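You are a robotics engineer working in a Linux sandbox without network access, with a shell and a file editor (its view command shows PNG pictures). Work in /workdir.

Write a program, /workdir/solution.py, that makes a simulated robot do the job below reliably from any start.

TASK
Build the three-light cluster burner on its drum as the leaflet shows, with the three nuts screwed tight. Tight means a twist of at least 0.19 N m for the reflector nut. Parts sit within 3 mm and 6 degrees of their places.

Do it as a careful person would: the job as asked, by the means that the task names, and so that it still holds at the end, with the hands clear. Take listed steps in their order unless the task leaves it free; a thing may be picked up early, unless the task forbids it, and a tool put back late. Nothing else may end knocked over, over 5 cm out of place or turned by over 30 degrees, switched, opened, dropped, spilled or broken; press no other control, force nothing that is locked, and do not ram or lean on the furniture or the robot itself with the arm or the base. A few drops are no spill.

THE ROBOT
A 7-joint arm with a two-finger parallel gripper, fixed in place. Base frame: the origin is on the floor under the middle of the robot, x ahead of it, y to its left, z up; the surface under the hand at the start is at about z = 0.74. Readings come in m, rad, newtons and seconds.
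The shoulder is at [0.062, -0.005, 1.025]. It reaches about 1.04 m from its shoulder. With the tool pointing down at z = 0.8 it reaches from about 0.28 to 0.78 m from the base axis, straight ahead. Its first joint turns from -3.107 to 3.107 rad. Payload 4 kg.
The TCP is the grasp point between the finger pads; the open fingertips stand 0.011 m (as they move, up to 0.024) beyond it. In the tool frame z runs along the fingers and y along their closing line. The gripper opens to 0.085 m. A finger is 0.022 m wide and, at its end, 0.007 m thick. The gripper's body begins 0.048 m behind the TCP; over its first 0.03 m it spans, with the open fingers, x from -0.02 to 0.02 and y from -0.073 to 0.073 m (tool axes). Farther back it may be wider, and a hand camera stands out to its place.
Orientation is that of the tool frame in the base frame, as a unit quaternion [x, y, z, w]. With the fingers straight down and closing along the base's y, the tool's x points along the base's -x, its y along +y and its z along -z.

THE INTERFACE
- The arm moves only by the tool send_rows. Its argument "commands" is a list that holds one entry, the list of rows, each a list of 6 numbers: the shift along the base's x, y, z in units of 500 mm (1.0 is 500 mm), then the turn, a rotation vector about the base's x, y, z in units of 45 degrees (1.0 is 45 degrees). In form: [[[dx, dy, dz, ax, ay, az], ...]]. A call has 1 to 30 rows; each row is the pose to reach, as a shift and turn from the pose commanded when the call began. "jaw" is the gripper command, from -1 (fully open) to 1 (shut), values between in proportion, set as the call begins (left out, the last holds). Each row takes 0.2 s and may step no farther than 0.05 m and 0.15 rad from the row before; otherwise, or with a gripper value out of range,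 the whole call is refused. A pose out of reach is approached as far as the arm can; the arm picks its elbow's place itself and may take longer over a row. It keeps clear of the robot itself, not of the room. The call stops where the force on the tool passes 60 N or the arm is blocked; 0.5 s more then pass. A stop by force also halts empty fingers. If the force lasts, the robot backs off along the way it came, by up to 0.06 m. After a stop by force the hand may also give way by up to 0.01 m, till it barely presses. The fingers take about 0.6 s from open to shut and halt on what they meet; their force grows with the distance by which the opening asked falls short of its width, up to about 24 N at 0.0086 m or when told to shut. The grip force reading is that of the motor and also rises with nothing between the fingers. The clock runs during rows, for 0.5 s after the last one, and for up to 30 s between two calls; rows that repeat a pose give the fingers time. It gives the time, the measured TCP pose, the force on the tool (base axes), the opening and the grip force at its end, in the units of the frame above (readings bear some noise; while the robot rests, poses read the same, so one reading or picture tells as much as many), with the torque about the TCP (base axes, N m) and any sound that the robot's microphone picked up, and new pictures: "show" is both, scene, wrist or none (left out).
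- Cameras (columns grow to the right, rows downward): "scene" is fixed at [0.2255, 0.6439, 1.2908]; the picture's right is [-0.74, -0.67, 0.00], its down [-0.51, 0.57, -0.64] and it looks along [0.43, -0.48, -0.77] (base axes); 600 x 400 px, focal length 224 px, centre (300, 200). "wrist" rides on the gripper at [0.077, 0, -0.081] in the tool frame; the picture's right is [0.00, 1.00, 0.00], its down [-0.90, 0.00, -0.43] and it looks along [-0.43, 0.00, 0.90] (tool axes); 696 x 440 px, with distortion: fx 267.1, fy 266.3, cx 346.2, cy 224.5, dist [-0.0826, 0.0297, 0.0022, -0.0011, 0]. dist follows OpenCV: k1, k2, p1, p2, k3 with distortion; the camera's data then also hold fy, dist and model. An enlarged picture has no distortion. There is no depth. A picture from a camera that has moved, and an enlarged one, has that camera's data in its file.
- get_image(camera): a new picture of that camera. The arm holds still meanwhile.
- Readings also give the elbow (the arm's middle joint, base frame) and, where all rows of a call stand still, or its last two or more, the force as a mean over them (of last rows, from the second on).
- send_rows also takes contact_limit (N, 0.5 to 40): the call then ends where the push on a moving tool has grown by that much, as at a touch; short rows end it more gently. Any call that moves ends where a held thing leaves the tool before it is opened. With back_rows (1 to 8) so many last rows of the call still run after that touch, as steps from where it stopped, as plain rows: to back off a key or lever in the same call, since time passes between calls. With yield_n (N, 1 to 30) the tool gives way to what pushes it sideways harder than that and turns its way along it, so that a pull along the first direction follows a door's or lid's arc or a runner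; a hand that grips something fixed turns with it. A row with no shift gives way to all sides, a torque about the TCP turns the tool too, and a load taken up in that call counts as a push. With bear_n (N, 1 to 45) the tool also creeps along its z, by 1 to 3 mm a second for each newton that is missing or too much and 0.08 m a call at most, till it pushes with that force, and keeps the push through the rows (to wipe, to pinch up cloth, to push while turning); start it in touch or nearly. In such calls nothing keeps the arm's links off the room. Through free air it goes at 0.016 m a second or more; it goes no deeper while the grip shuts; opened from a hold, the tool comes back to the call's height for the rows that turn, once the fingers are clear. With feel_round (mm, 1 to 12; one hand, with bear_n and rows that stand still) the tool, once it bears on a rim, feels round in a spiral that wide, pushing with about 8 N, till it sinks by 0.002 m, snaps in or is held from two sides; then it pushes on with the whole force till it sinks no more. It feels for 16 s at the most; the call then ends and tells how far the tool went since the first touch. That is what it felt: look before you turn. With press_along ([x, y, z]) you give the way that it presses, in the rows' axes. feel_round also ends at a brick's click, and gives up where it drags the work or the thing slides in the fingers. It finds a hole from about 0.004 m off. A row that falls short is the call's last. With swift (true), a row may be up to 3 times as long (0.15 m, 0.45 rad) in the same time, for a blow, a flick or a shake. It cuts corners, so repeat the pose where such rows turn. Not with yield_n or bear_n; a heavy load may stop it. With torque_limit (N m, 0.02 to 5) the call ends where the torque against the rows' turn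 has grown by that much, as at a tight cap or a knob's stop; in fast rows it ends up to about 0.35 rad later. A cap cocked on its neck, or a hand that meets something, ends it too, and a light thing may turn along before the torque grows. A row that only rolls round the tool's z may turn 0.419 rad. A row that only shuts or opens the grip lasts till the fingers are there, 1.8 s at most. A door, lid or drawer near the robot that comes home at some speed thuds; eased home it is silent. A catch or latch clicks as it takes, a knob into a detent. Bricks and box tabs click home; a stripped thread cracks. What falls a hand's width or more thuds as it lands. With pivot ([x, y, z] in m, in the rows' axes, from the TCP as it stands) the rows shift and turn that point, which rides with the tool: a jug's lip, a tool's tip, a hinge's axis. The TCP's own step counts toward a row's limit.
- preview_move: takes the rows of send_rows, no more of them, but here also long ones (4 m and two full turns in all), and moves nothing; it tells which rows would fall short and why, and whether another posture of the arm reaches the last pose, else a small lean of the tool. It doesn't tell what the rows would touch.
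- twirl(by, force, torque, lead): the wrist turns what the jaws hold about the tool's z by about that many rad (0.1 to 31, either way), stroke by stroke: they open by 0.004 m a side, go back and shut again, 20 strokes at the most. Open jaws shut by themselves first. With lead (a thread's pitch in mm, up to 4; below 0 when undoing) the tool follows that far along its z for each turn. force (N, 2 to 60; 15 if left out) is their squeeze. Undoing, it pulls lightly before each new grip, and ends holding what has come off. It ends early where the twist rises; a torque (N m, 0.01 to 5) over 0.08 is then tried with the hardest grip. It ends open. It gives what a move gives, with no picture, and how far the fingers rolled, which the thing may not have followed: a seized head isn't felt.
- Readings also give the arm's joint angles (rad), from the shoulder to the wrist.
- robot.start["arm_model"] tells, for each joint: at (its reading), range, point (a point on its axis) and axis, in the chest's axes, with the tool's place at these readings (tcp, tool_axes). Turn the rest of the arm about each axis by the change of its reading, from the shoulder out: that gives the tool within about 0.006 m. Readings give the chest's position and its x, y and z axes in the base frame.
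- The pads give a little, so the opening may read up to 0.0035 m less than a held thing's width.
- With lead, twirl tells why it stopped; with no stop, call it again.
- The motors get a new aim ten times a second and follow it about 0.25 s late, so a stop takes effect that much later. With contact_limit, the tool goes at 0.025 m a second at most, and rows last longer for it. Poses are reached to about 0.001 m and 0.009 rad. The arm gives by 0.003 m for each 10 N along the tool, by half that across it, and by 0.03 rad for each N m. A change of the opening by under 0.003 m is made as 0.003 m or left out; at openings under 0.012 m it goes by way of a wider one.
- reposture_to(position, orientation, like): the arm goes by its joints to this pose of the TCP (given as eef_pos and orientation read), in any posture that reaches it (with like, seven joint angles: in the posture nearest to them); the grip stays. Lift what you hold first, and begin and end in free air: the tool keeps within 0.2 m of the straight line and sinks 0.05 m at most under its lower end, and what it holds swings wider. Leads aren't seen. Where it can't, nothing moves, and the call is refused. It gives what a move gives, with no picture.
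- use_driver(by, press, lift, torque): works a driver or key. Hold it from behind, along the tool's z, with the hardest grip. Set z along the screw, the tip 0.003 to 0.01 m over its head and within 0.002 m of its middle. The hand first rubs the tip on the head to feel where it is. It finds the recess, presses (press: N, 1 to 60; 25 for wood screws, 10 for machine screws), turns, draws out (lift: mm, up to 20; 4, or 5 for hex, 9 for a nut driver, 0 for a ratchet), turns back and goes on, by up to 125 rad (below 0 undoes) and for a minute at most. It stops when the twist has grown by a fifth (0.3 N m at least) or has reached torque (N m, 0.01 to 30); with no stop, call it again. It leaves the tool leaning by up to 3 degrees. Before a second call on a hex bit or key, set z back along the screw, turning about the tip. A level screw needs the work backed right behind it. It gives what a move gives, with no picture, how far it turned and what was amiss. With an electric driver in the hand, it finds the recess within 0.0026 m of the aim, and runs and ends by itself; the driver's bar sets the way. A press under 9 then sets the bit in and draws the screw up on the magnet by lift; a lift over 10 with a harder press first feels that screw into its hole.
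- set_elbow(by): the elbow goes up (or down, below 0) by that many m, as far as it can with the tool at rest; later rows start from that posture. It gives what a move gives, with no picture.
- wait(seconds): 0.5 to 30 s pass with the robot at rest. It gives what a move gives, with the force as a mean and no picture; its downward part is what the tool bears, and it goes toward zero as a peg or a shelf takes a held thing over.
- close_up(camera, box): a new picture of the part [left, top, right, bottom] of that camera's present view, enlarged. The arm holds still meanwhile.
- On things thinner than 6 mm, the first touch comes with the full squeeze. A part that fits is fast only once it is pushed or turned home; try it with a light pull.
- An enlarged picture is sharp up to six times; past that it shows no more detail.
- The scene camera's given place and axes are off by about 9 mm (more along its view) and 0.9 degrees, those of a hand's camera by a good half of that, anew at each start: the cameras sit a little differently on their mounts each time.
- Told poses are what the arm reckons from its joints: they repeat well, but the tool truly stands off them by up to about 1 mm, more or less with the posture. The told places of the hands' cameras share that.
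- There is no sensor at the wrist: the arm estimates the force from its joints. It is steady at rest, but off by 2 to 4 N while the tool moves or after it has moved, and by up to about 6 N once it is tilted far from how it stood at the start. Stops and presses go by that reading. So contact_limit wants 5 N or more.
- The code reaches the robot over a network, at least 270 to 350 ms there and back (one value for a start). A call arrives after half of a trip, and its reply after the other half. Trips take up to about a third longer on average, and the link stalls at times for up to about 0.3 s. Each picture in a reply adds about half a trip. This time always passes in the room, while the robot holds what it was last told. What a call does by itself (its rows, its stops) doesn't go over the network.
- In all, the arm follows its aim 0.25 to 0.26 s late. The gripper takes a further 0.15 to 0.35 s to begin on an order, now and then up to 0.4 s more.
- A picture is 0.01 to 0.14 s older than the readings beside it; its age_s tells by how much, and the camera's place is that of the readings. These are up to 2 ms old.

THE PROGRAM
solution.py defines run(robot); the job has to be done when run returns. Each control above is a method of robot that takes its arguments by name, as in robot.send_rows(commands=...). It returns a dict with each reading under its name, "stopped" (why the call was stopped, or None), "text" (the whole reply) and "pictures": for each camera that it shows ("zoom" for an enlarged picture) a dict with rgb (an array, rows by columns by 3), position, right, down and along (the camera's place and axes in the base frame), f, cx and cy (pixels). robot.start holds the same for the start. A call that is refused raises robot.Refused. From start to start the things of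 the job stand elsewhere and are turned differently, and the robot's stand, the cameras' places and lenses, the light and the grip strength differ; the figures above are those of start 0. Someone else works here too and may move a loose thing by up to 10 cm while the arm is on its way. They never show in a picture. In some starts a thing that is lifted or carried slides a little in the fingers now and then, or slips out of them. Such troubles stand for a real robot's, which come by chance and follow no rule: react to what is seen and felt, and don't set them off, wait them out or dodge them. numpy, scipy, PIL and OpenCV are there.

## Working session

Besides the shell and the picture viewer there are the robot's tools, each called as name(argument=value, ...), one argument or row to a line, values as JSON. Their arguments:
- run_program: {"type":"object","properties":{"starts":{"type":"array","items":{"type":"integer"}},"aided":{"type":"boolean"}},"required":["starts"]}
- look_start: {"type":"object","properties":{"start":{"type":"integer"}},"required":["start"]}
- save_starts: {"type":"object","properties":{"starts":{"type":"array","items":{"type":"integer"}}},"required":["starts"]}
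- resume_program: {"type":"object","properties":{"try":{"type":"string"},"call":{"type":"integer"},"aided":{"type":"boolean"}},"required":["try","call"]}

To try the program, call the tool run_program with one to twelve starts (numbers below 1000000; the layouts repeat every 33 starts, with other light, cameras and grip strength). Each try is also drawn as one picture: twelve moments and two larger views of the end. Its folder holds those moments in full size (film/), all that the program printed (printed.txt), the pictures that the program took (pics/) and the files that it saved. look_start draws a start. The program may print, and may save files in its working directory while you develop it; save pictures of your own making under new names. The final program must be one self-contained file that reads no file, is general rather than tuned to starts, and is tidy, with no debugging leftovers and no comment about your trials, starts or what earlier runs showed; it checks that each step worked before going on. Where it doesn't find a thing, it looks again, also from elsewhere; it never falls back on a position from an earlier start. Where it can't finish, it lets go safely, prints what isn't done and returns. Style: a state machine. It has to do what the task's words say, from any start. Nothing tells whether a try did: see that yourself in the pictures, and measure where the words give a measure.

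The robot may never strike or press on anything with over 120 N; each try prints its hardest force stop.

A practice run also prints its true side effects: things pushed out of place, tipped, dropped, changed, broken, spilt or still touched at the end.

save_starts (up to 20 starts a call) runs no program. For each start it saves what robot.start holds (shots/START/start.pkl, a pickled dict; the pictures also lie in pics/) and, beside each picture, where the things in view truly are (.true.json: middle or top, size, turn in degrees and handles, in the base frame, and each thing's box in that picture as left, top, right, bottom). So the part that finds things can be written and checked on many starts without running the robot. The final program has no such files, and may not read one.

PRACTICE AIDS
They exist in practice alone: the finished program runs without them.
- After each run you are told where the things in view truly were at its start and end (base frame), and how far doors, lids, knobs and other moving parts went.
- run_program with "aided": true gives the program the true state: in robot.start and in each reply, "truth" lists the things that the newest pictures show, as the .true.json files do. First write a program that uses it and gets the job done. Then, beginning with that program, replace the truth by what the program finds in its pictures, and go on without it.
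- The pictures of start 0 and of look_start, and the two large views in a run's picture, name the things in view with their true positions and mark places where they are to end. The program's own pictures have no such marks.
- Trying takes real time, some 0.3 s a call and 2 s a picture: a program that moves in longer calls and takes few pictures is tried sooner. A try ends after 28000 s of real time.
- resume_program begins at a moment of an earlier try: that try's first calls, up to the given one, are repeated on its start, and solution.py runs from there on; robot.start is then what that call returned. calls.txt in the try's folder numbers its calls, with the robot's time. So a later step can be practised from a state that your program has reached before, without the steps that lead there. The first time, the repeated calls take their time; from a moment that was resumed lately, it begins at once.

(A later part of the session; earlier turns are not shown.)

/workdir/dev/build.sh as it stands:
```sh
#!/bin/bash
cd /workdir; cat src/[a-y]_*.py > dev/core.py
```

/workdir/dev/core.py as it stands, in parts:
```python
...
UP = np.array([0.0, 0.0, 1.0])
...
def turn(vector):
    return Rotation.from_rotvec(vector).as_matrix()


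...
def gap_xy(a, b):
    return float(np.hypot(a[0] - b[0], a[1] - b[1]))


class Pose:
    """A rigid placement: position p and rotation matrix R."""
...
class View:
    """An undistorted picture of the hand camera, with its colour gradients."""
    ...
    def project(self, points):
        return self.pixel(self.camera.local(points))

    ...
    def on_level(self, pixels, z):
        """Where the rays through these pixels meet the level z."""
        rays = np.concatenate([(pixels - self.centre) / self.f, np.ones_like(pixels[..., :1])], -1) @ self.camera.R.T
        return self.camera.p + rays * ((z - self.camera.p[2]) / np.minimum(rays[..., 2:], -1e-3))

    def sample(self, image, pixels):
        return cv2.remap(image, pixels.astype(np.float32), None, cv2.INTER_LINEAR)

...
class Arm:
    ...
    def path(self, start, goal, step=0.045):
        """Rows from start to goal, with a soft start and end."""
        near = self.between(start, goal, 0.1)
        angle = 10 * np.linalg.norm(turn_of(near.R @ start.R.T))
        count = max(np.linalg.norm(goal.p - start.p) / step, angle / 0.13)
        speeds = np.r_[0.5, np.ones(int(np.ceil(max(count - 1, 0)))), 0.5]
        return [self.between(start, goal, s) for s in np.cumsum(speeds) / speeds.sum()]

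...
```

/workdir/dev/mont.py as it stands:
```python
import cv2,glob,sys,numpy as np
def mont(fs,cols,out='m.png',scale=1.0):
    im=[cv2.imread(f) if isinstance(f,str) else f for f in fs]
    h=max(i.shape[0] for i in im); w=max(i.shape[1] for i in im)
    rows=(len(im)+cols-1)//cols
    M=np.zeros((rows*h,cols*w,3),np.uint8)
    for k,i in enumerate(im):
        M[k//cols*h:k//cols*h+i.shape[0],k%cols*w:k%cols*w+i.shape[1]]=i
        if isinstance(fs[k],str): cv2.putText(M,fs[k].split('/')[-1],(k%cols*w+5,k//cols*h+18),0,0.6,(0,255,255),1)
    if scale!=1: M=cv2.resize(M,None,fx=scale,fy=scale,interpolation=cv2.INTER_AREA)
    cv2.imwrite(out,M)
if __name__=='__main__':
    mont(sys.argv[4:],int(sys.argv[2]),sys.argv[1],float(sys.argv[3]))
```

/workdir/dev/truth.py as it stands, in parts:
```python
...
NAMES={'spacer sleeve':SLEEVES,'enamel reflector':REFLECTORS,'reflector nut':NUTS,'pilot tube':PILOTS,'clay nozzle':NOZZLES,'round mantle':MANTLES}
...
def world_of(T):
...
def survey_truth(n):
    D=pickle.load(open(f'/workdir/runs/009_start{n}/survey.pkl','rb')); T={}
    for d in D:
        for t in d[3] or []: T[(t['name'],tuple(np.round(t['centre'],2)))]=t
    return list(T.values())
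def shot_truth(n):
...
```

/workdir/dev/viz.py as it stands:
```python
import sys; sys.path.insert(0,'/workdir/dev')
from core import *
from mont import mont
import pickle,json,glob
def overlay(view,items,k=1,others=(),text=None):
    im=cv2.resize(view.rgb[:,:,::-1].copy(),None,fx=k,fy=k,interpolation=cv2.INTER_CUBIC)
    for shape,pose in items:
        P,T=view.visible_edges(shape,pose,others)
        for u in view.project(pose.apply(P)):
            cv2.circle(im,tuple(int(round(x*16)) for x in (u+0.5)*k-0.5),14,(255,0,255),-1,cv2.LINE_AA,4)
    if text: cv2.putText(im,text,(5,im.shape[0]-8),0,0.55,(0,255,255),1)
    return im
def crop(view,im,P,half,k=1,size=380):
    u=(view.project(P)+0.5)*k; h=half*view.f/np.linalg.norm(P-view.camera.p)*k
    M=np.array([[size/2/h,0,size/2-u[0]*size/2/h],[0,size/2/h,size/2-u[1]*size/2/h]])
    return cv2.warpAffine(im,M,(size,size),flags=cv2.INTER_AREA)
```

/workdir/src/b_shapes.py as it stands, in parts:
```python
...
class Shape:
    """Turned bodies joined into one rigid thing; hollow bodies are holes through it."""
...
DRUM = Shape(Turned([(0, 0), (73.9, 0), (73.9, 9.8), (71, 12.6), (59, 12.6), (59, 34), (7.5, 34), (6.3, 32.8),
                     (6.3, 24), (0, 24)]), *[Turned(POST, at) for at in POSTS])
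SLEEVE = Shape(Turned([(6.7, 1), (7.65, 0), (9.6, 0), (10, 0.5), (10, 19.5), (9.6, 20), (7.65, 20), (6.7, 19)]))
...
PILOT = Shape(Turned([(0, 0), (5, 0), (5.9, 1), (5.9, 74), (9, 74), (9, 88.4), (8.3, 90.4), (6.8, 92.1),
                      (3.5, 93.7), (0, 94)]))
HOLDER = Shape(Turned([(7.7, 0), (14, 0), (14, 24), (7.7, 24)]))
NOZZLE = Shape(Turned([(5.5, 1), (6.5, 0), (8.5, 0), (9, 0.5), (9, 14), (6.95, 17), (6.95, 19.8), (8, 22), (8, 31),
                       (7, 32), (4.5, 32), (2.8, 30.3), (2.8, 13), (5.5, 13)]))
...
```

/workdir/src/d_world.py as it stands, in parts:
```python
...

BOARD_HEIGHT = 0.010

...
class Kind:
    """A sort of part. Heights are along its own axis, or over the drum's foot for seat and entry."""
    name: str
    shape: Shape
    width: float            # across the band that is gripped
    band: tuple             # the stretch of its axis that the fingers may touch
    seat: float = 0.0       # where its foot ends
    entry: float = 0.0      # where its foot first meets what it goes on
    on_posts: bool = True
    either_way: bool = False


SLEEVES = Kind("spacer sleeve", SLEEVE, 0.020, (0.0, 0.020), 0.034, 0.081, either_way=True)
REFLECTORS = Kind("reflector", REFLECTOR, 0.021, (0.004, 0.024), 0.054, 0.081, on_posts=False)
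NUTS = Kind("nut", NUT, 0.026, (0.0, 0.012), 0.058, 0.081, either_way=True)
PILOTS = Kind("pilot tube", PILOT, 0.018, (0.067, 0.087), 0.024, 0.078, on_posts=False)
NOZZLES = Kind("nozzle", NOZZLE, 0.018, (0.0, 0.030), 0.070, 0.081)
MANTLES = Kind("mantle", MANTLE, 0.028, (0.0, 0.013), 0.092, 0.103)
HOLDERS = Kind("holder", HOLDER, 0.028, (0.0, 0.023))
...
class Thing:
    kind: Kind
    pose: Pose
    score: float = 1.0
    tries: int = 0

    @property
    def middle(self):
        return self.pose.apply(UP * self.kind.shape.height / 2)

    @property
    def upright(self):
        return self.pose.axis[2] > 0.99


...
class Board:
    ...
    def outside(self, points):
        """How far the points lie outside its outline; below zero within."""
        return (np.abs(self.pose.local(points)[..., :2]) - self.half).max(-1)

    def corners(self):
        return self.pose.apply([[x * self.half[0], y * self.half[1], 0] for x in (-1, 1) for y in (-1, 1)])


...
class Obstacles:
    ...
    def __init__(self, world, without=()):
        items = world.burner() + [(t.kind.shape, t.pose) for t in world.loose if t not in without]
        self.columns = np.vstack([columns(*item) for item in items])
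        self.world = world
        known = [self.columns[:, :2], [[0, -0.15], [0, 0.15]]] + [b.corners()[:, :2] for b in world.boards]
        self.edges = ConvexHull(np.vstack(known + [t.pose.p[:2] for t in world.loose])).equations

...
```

View /workdir/start0/pics/000_scene.png

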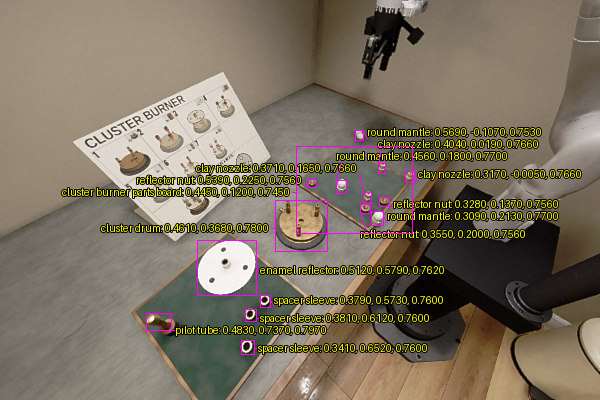

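View /workdir/tmp/s.png

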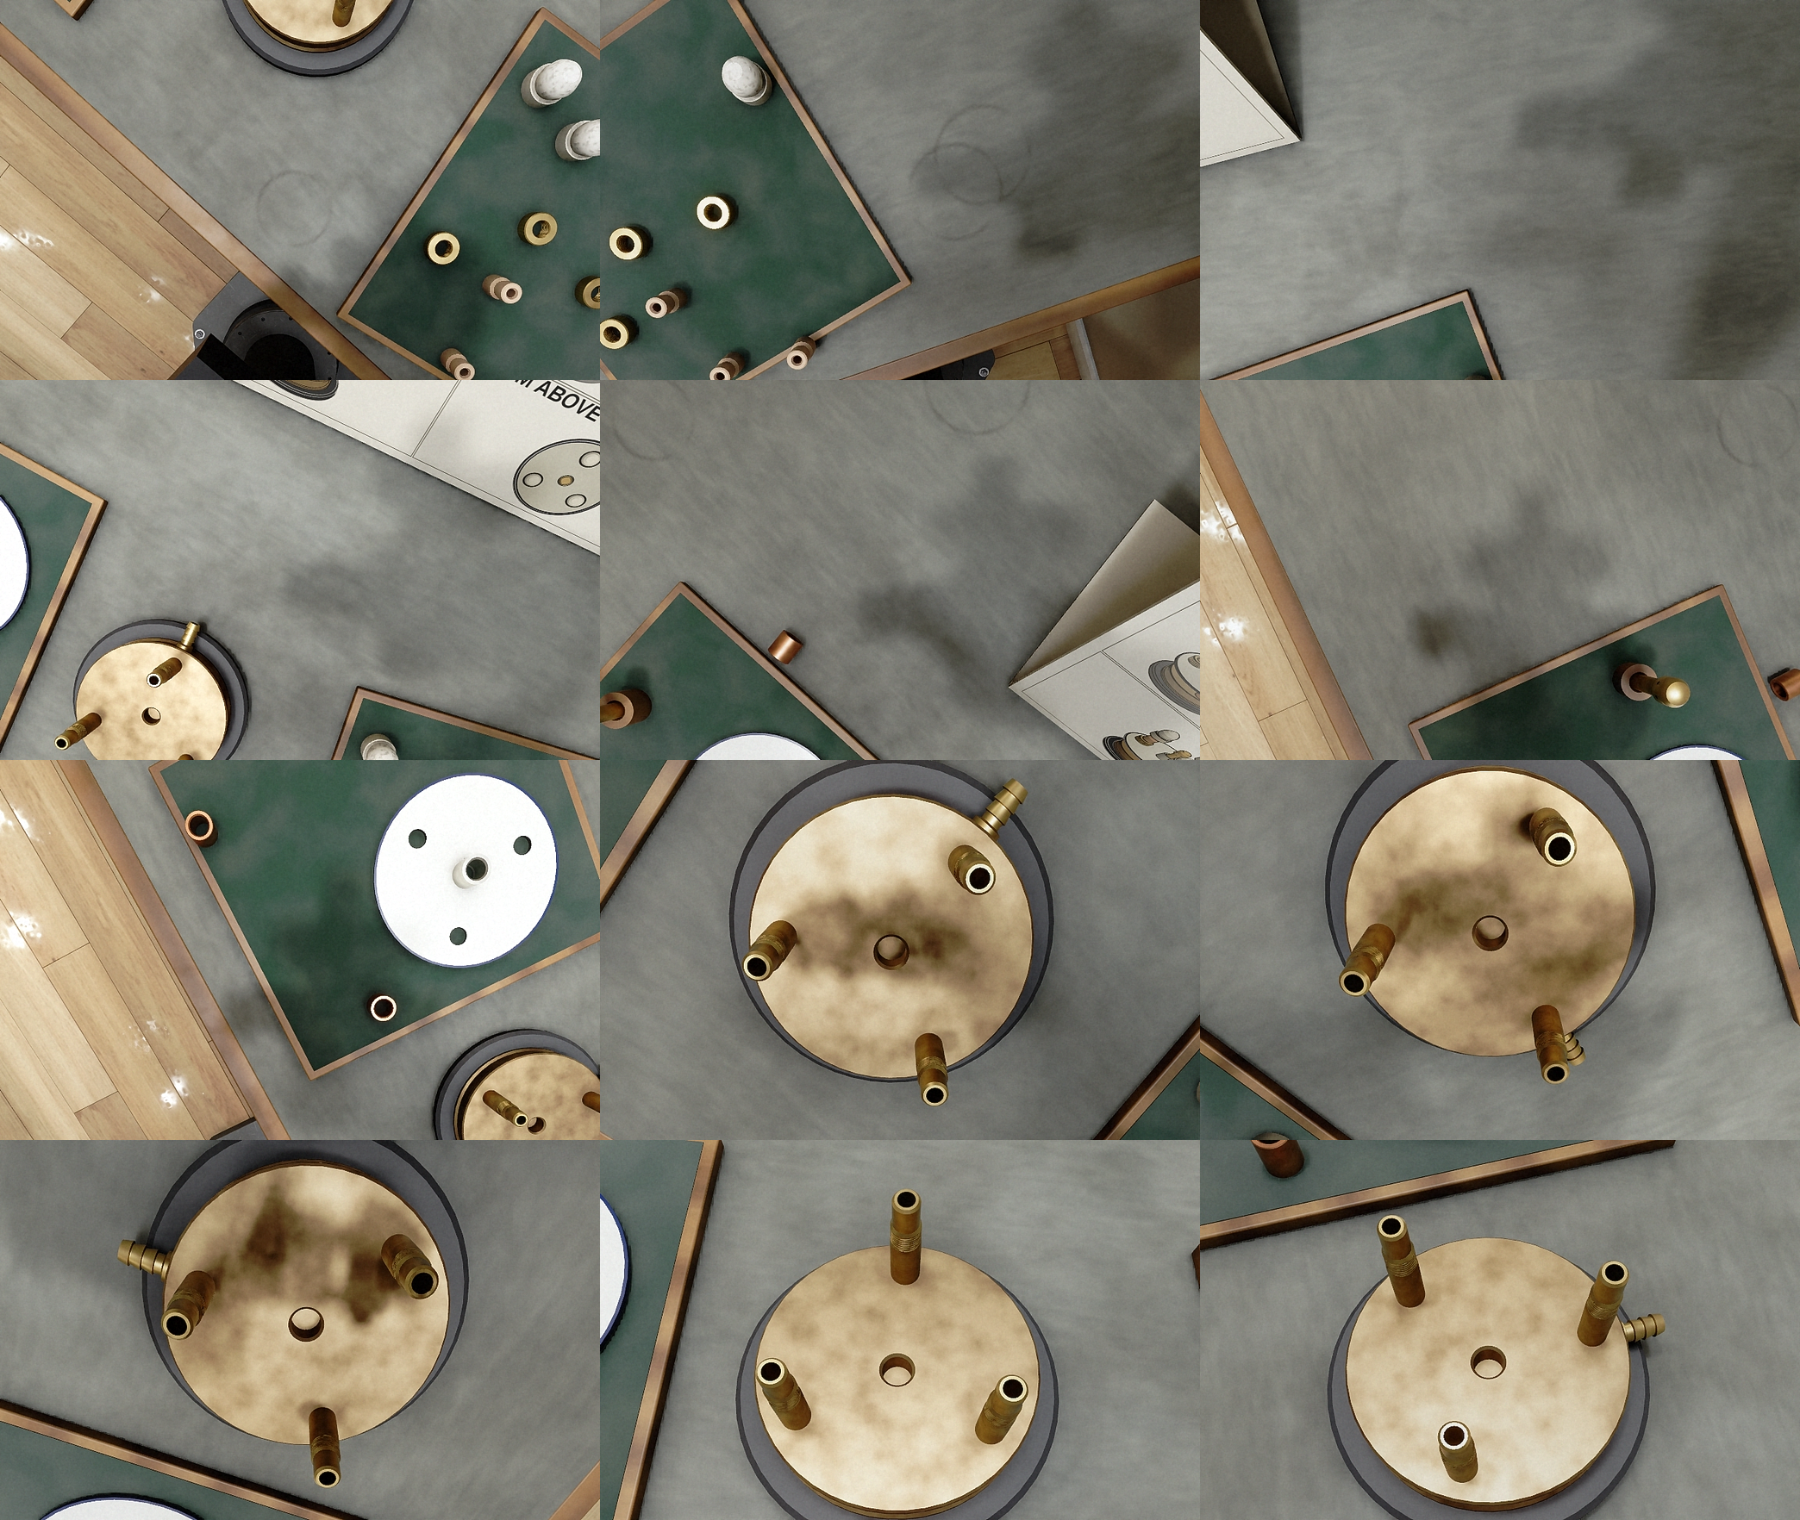

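```bash
cd /workdir && cat > dev/s2.py <<'E'
import sys; sys.path.insert(0,'/workdir/dev')
from viz import *
k=int(sys.argv[1])
ims=[]
for n in (0,1,9,11,13,22,24,26,27,28,30,31):
    D=pickle.load(open(f'/workdir/runs/009_start{n}/survey.pkl','rb'))
    ims.append(cv2.resize(D[k][1]['rgb'][:,:,::-1],(560,355)))
cv2.imwrite('/workdir/tmp/s.png',np.vstack([np.hstack(ims[k:k+3]) for k in range(0,12,3)]))
E
python dev/s2.py 1; cat runs/009_start22/solution.py | tail -40
```

```text
            if self.posture(pose) is not None and self.stretch(pose) > 0.015:
                return pose
        return None

    def look(self, point, half):
        """An enlarged picture that spans half to either side of the point, up and down."""
        lens = self.robot.start["pictures"]["wrist"]
        size = np.array(lens["rgb"].shape[1::-1], float)
        q = (self.pose @ CAMERA_IN_TOOL @ self.mount).local(point)
        extent = size * np.clip(lens["f"] * half / max(q[2], 0.02) / size[1], 1 / 12, 0.48)
        middle = np.array([lens["cx"], lens["cy"]]) + lens["f"] * q[:2] / max(q[2], 0.02)
        middle = np.clip(middle, extent, size - extent)
        reply = self.robot.close_up(camera="wrist", box=[float(x) for x in (*middle - extent, *middle + extent)])
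        return View(reply["pictures"]["zoom"], self.opening, self.mount)


import pickle
def run(robot):
    arm=Arm(robot); D=[]
    real=robot.close_up
    class Rec:
        def __getattr__(s,k): return getattr(robot,k)
        def close_up(s,**k):
            r=robot.close_up(**k); D.append((tag,r['pictures']['zoom'],arm.opening,r.get('truth'))); return r
    arm.robot=Rec()
    first=True; tag='survey'
    for rho,b in [(0.36,0.75),(0.36,-0.35),(0.62,-0.15),(0.62,0.5),(0.88,0.75),(0.88,1.15),(0.62,1.1)]:
        P=np.r_[arm.shoulder[:2],0.75]+rho*heading(b)
        q=arm.vantage(P,0.36)
        ok=arm.reposture(q) if first else arm.move(q)
        first=False
        print(ok,np.round(arm.reading['joint angles'],1),np.round((arm.pose.p-q.p)*1000,1))
        arm.look(P,0.15)
    tag='cal'
    d=np.array([t['centre'] for t in robot.start['truth'] if t['name']=='cluster drum'][0])+[0,0,0.015]
    for tilt,side,dist in [(0.0,0,0.24),(-0.1,1.9,0.22),(-0.1,-1.9,0.22),(0.7,-0.6,0.24),(0.7,0.6,0.24)]:
        q=arm.vantage(d,dist,tilt,side); ok=arm.move(q)
        print(ok,np.round(arm.reading['joint angles'],1),np.round((arm.pose.p-q.p)*1000,1),q.p.round(3))
        arm.look(d,0.075)
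    pickle.dump(D,open('survey.pkl','wb'))
```

View /workdir/tmp/s.png

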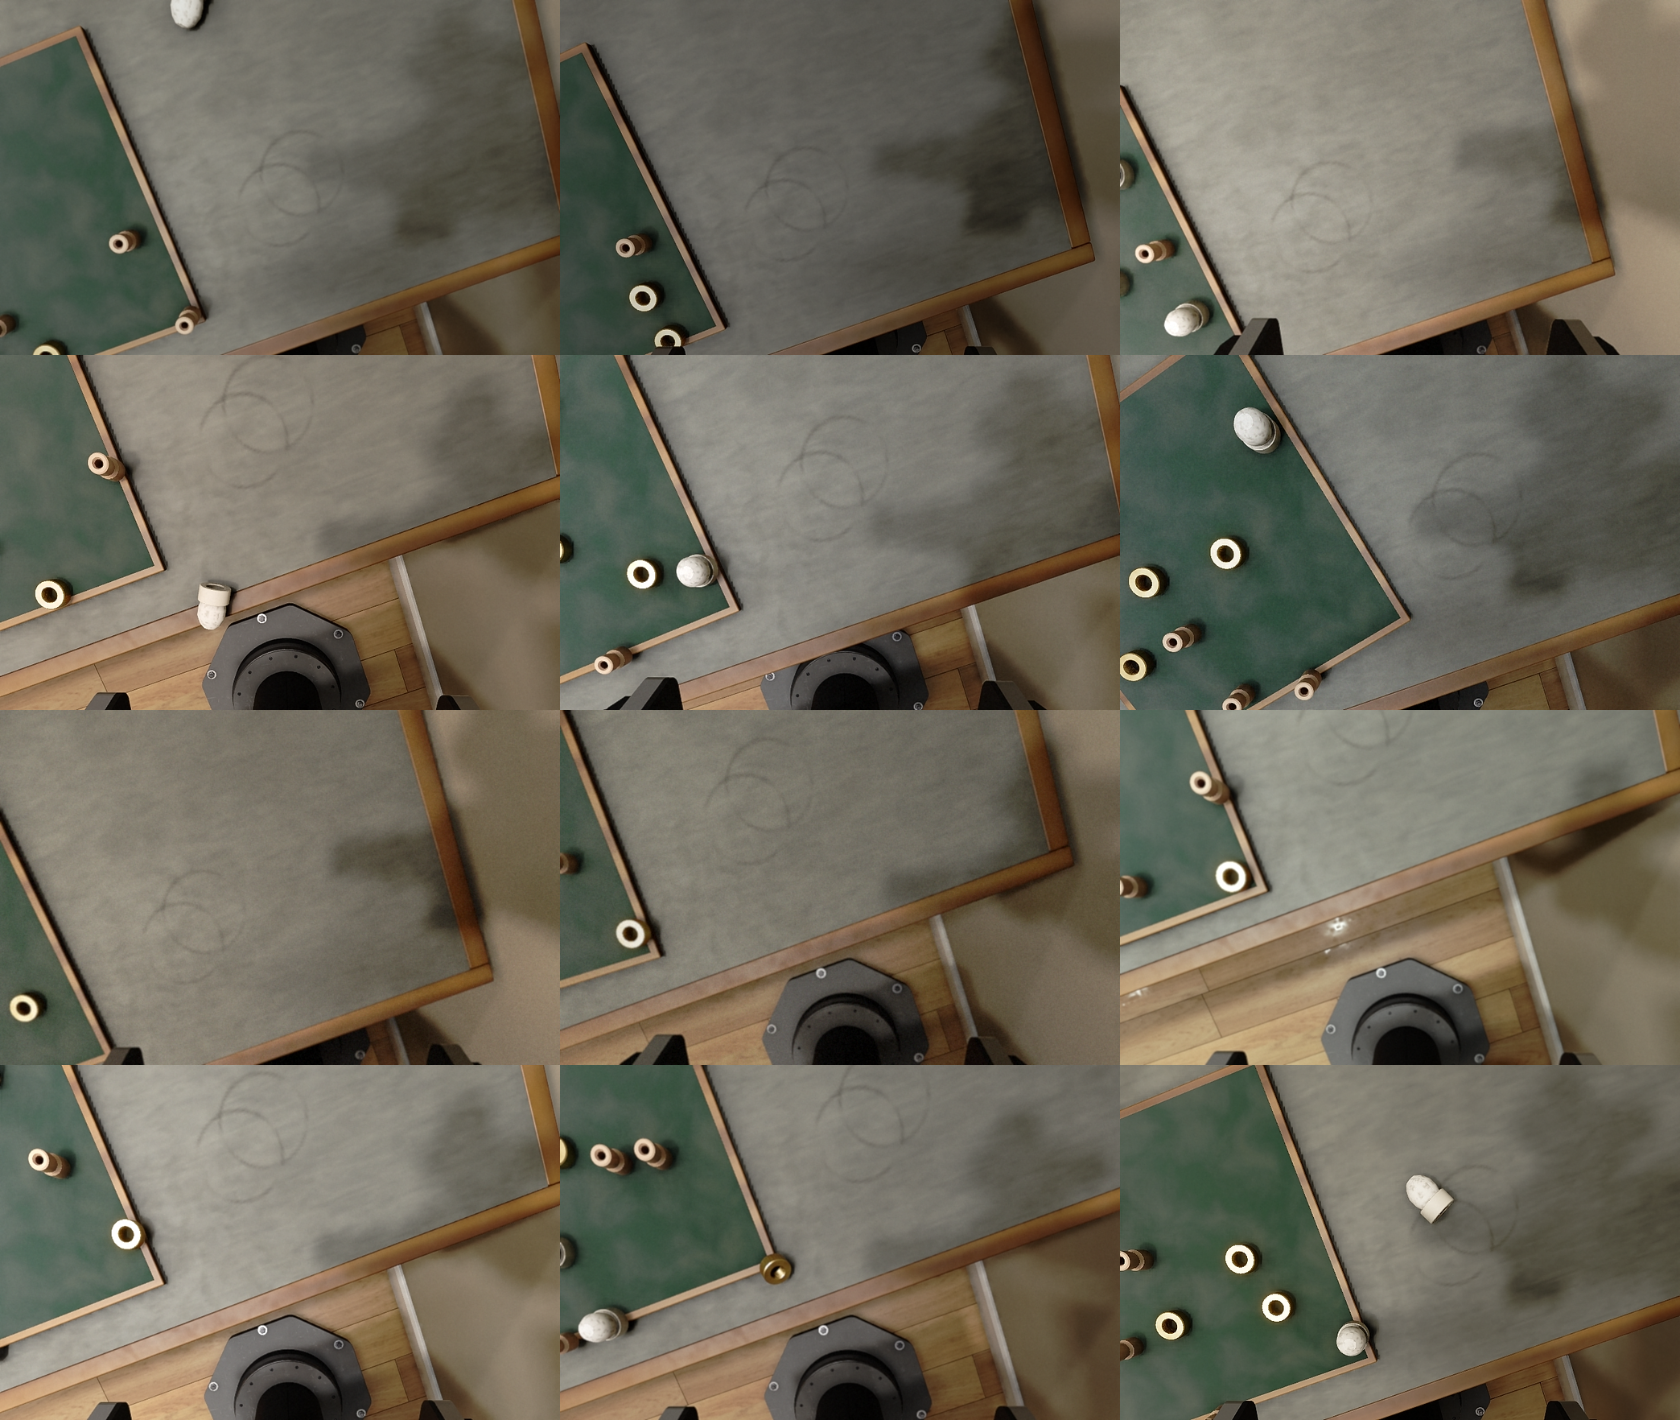

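```bash
cd /workdir && cat > dev/t3.py <<'E'
import sys; sys.path.insert(0,'/workdir/dev')
from truth import *
for n in range(33):
    for t in shot_truth(n):
        if t['name'] in NAMES and (abs(t.get('tilt',0))>1 or t['foot_top_z'][0]<0.748): print(n,t['name'],t['centre'],t.get('tilt'),t['yaw'],t['foot_top_z'])
for n in (11,30): 
    for t in survey_truth(n):
        if t['name'] in NAMES and (abs(t.get('tilt',0))>1 or t['foot_top_z'][0]<0.748): print('s',n,t)
print({t['name'] for t in survey_truth(22)})
C=pickle.load(open('tmp/cal.pkl','rb')); print([(c[0],np.round(c[1].p*1e3,1).tolist()) for c in C])
E
python dev/t3.py
```

```text
0 round mantle [0.569, -0.107, 0.753] 96 -108.0 [0.734, 0.772]
1 spacer sleeve [0.379, 0.846, 0.75] 90 176.0 [0.737, 0.762]
8 round mantle [0.617, -0.109, 0.753] 96 -152.0 [0.734, 0.773]
11 round mantle [0.359, -0.044, 0.753] 96 -68.0 [0.736, 0.77]
13 spacer sleeve [0.504, 0.788, 0.75] 0 -75.0 [0.74, 0.76]
19 round mantle [0.621, -0.107, 0.753] 96 158.0 [0.734, 0.772]
22 spacer sleeve [0.603, 0.628, 0.75] 90 -87.0 [0.737, 0.762]
23 spacer sleeve [0.404, 0.752, 0.75] 90 -9.0 [0.737, 0.762]
24 spacer sleeve [0.609, 0.768, 0.75] 90 -96.0 [0.737, 0.762]
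27 round mantle [0.666, -0.127, 0.753] 96 -153.0 [0.734, 0.772]
30 reflector nut [0.403, -0.061, 0.753] 42 3.0 [0.738, 0.768]
31 round mantle [0.431, -0.161, 0.753] 96 -62.0 [0.734, 0.772]
s 11 {'name': 'round mantle', 'centre': [0.359, -0.044, 0.753], 'size': [0.028, 0.028, 0.04], 'yaw': -68.0, 'tilt': 96, 'foot_top_z': [0.736, 0.77]}
s 30 {'name': 'reflector nut', 'centre': [0.403, -0.061, 0.753], 'size': [0.026, 0.026, 0.012], 'yaw': 3.0, 'tilt': 42, 'foot_top_z': [0.738, 0.768]}
{'spacer sleeve', 'cluster burner leaflet', 'cluster burner parts board', 'pilot tube', 'round mantle', 'enamel reflector', 'cluster drum', 'reflector nut', 'clay nozzle'}
[(0, [-3.1, -6.6, -5.9]), (1, [3.1, -3.1, -6.2]), (9, [-4.4, 7.3, -10.0]), (11, [-1.8, 1.8, 5.5]), (13, [2.3, 9.5, 3.4]), (22, [-0.4, -5.1, 15.5]), (24, [-2.1, 0.4, -2.9]), (26, [2.8, 4.1, -5.4]), (27, [-2.2, 1.0, 7.0]), (28, [1.1, 2.2, -0.7]), (30, [-2.0, 1.3, 1.5]), (31, [-0.7, 1.1, -1.1])]
```

```bash
cd /workdir && python - <<'E'
import re
s=open('src/d_world.py').read()
s=s.replace('''    on_posts: bool = True
    either_way: bool = False
''','''    on_posts: bool = True
    either_way: bool = False
    lying: float = np.pi / 2    # the tilt of its axis when it lies on its side
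''')
s=s.replace('PILOTS = Kind("pilot tube", PILOT, 0.018, (0.067, 0.087), 0.024, 0.078, on_posts=False)','PILOTS = Kind("pilot tube", PILOT, 0.018, (0.067, 0.087), 0.022, 0.078, on_posts=False, lying=1.53)')
s=s.replace('(0.0, 0.030), 0.070, 0.081)','(0.0, 0.030), 0.072, 0.081, lying=1.6)')
s=s.replace('(0.0, 0.013), 0.092, 0.103)','(0.0, 0.013), 0.095, 0.104, lying=1.675)')
s=s.replace('''    @property
    def middle(self):''','''    @property
    def shape(self):
        return PILOT_IN_HOLDER if self.kind is PILOTS and self.upright else self.kind.shape

    @property
    def middle(self):''')
s=s.replace("[(t.kind.shape, t.pose) for t in world.loose if t not in without]","[(t.shape, t.pose) for t in world.loose if t not in without]")
open('src/d_world.py','w').write(s)
s=open('src/b_shapes.py').read()
s=s.replace('''NOZZLE = Shape(''','''PILOT_IN_HOLDER = Shape(*HOLDER.bodies, *PILOT.bodies)
NOZZLE = Shape(''')
s=s.replace("(6.3, 24), (0, 24)])","(6.3, 22), (0, 22)])")
open('src/b_shapes.py','w').write(s)
E
cat > src/h_find.py <<'E'
# ---------------------------------------------------------------- finding things

CELL = 0.002
PLAN_CORNER = np.array([-0.1, -0.6])
PLAN_CELLS = (620, 900)


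def plan_view(views, z):
    """The table from above, as colours at the level z; each cell from the view that has it nearest its middle."""
    cells = np.stack(np.meshgrid(*map(np.arange, PLAN_CELLS), indexing="ij"), -1) * CELL + PLAN_CORNER
    points = np.dstack([cells, np.full(PLAN_CELLS, z)])
    colours, best = np.zeros(points.shape, np.float32), np.zeros(PLAN_CELLS)
    for view in views:
        pixels = view.project(points)
        inside = np.minimum(pixels, view.size - 1 - pixels).min(-1)
        better = inside > best
        colours[better] = view.sample(cv2.GaussianBlur(view.rgb, (0, 0), 1.2), pixels)[better]
        best[better] = inside[better]
    return colours


def contrast(a, b):
    return (a - b) / (a + b + 10)


def discs(mask, radius, count=3):
    """The places where the mask looks most like a lone disc of this radius, best first."""
    reach = int((radius + 0.02) / CELL)
    r = np.hypot(*np.mgrid[-reach:reach + 1, -reach:reach + 1]) * CELL
    inner, outer = (r < radius - 0.003) * 1.0, ((r > radius + 0.005) & (r < radius + 0.016)) * 1.0
    match = cv2.filter2D(mask.astype(np.float32), -1, inner / inner.sum() - outer / outer.sum())
    peaks = np.argwhere((match == cv2.dilate(match, np.ones((41, 41)))) & (match > 0.35))
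    return [cell * CELL + PLAN_CORNER for cell in sorted(peaks, key=lambda c: -match[tuple(c)])[:count]]


def drum_places(views, table):
    colours = plan_view(views, table + 0.034)
    return [np.r_[xy, table] for xy in discs(contrast(colours[..., 0], colours[..., 2]) > 0.12, 0.059)]


def reflector_places(views, table):
    light = plan_view(views, table + BOARD_HEIGHT + 0.004).min(-1)
    seen = (light > 0).astype(np.float32)
    around = cv2.blur(light, (151, 151)) / (cv2.blur(seen, (151, 151)) + 1e-3)
    return [np.r_[xy, table] for xy in discs(light > 1.4 * around, 0.070)]


def find_boards(views, table):
    colours = plan_view(views, table + BOARD_HEIGHT)
    green = (contrast(colours[..., 1], colours[..., 0]) > 0.06).astype(np.uint8)
    green = cv2.morphologyEx(green, cv2.MORPH_OPEN, np.ones((3, 3)))
    boards = []
    for outline in cv2.findContours(green, cv2.RETR_EXTERNAL, cv2.CHAIN_APPROX_NONE)[0]:
        if cv2.contourArea(outline) * CELL ** 2 > 0.015:
            centre, size, angle = cv2.minAreaRect(np.ascontiguousarray(outline[..., ::-1]))
            pose = Pose(np.r_[np.array(centre) * CELL + PLAN_CORNER, table + BOARD_HEIGHT], turn(np.radians(angle) * UP))
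            boards.append(Board(pose, np.array(size) * CELL / 2 + BOARD_RIM))
    return boards


def busy_spots(view, level):
    """Pixels where edges run in all directions, as they do on a small part and not along a rim."""
    scale = view.f / np.linalg.norm(view.on_level(view.centre, level) - view.camera.p)
    gx, gy = view.slopes
    power = (gx ** 2 + gy ** 2).sum(-1)
    weight = power / (power + 100) / (power + 1e-6)
    xx, yy, xy = (cv2.GaussianBlur((a * b).sum(-1) * weight, (0, 0), 0.007 * scale) for a, b in ((gx, gx), (gy, gy), (gx, gy)))
    busy = ((xx + yy) / 2 - np.hypot((xx - yy) / 2, xy)) * scale / 1500
    window = np.ones((2 * int(0.009 * scale) + 1,) * 2)
    peaks = np.argwhere((busy == cv2.dilate(busy, window)) & (busy > 0.02))
    return [p[::-1].astype(float) for p in sorted(peaks, key=lambda p: -busy[tuple(p)])], busy
E
sed -i 's/^BOARD_HEIGHT = 0.010$/BOARD_HEIGHT = 0.010\nBOARD_RIM = 0.006/' src/d_world.py
dev/build.sh
cat > dev/f0.py <<'E'
import sys; sys.path.insert(0,'/workdir/dev')
from truth import *
import time
CAL={c[0]:c for c in pickle.load(open('/workdir/tmp/cal.pkl','rb'))}
def load(n,cal=True):
    D=pickle.load(open(f'/workdir/runs/009_start{n}/survey.pkl','rb'))
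    V=[View(d[1],d[2],CAL[n][1] if cal else Pose()) for d in D]
    return V[:7],V[7:],world_of(survey_truth(n))
def mm(v): return np.round(np.asarray(v)*1e3,1).tolist()
E
cat > dev/f1.py <<'E'
from f0 import *
ims=[]
for n in CAL:
    S,_,W=load(n,False); t=time.time()
    d=drum_places(S,0.74); t1=time.time()-t
    S,_,W=load(n)
    r=reflector_places(S,0.74); B=find_boards(S,0.74)
    rt=[x for x in W.loose if x.kind is REFLECTORS][0]
    print(n,'drum',[mm((x-W.drum.p)[:2]) for x in d],'refl',[mm((x-rt.pose.p)[:2]) for x in r],'%.1f'%t1)
    for b in B:
        tb=min(W.boards,key=lambda o:gap_xy(o.pose.p,b.pose.p)); print('    ',mm((b.pose.p-tb.pose.p)[:2]),mm(b.half),mm(tb.outside(b.corners())))
    ims.append(plan_view(S,0.75)[100:560,100:850,::-1].astype(np.uint8)[::-1,::-1])
mont(ims,3,'/workdir/tmp/m.png',0.8)
E
cd dev && python f1.py
```

```text
0 drum [[-227.5, -643.8], [-7.5, -1.8], [98.5, -643.8]] refl [[0.0, -1.0], [0.0, 1.0], [2.0, -1.0]] 0.4
     [1.0, -0.0] [136.0, 132.0] [-3.0, -3.0, -3.0, -3.0]
     [1.9, 0.7] [138.1, 132.3] [-3.1, -1.4, -0.7, 0.7]
1 drum [[-3.9, 0.3], [-209.9, 364.3], [-197.9, -693.7]] refl [[-2.0, 0.0], [-2.0, 2.0], [0.0, 0.0]] 0.3
     [0.0, 1.0] [133.0, 137.0] [-3.0, -3.0, -1.0, -1.0]
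     [0.3, 0.5] [137.7, 133.3] [-1.7, -1.7, -1.5, -0.7]
9 drum [[14.8, -13.5], [472.8, 56.5], [474.8, 54.5]] refl [[-2.0, -1.0], [0.0, -1.0]] 0.3
     [0.0, -1.0] [131.0, 137.0] [-3.0, -3.0, -3.0, -3.0]
     [-0.3, -0.7] [137.6, 132.1] [-2.0, -1.9, -2.3, -2.9]
11 drum [[-264.7, -355.7], [-282.7, -261.7], [-288.7, 594.3]] refl [[-1.0, 1.0], [1.0, 1.0], [-21.0, -205.0]] 0.3
     [1.8, 17.2] [115.4, 138.0] [-1.4, -2.6, -1.4, -2.4]
     [0.0, 0.0] [132.0, 137.0] [-3.0, -3.0, -3.0, -3.0]
13 drum [[-229.6, 591.6], [-243.6, -662.4], [4.4, 5.6]] refl [[-1.0, 0.0], [-1.0, 2.0], [1.0, 0.0]] 0.3
     [0.0, 1.0] [133.0, 137.0] [-3.0, -3.0, -1.0, -1.0]
     [-0.5, 0.5] [138.0, 133.1] [-1.1, -0.9, -1.9, -1.9]
22 drum [[-4.5, 1.1], [-228.5, -640.9], [-240.5, 437.1]] refl [[-3.0, 0.0], [-1.0, -2.0], [-1.0, 0.0]] 0.3
     [-1.0, -0.0] [132.0, 138.0] [-3.0, -1.0, -3.0, -1.0]
     [-0.8, -0.2] [138.2, 133.1] [-1.2, -0.3, -1.9, -1.2]
24 drum [[2.4, -1.8], [260.4, -747.8], [-235.6, -743.8]] refl [[-2.0, -1.0], [-2.0, 1.0], [0.0, -1.0]] 0.3
     [0.0, 0.0] [132.0, 137.0] [-3.0, -3.0, -3.0, -3.0]
     [0.0, -0.0] [137.0, 132.0] [-3.0, -3.0, -3.0, -3.0]
26 drum [[3.0, 1.7], [-185.0, -760.3], [-287.0, -318.3]] refl [[-2.0, -2.0], [-2.0, 0.0], [0.0, -2.0]] 0.3
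     [-0.8, 0.2] [131.5, 137.5] [-1.8, 0.1, -1.6, -1.5]
     [-1.3, -0.2] [132.4, 137.6] [-2.3, -1.1, -2.9, -1.2]
27 drum [[-237.6, -510.4], [-495.6, -36.4], [-307.6, 605.6]] refl [[0.0, 2.0], [-64.0, -212.0], [-64.0, -210.0]] 0.3
     [-0.7, -0.4] [132.6, 137.7] [-1.8, -1.5, -2.7, -1.8]
     [-0.0, -0.0] [138.0, 132.0] [-2.0, -2.0, -2.0, -2.0]
28 drum [[-280.1, 584.4], [-268.1, -271.6], [-256.1, -365.6]] refl [[-3.0, 1.0], [-1.0, 1.0], [1.0, 1.0]] 0.3
     [0.0, 0.0] [132.0, 137.0] [-3.0, -3.0, -3.0, -3.0]
     [-0.1, 0.2] [132.4, 137.8] [-2.1, -1.3, -1.5, -1.6]
30 drum [[-267.1, -624.0], [-269.1, -222.0], [-471.1, -2.0]] refl [[-1.0, -0.0], [1.0, -2.0], [1.0, -0.0]] 0.3
     [0.0, -0.0] [132.0, 137.0] [-3.0, -3.0, -3.0, -3.0]
     [0.2, -0.2] [137.5, 132.7] [-1.2, -1.0, -0.6, -0.9]
31 drum [[-0.6, 1.9], [119.4, -612.1], [-214.6, -614.1]] refl [[-2.0, 1.0], [0.0, 1.0], [244.0, -411.0]] 0.3
     [-1.2, 0.7] [132.8, 138.0] [-1.7, 0.3, -2.2, -0.4]
     [-1.0, -0.0] [137.0, 133.0] [-2.0, -2.0, -2.0, -2.0]
```

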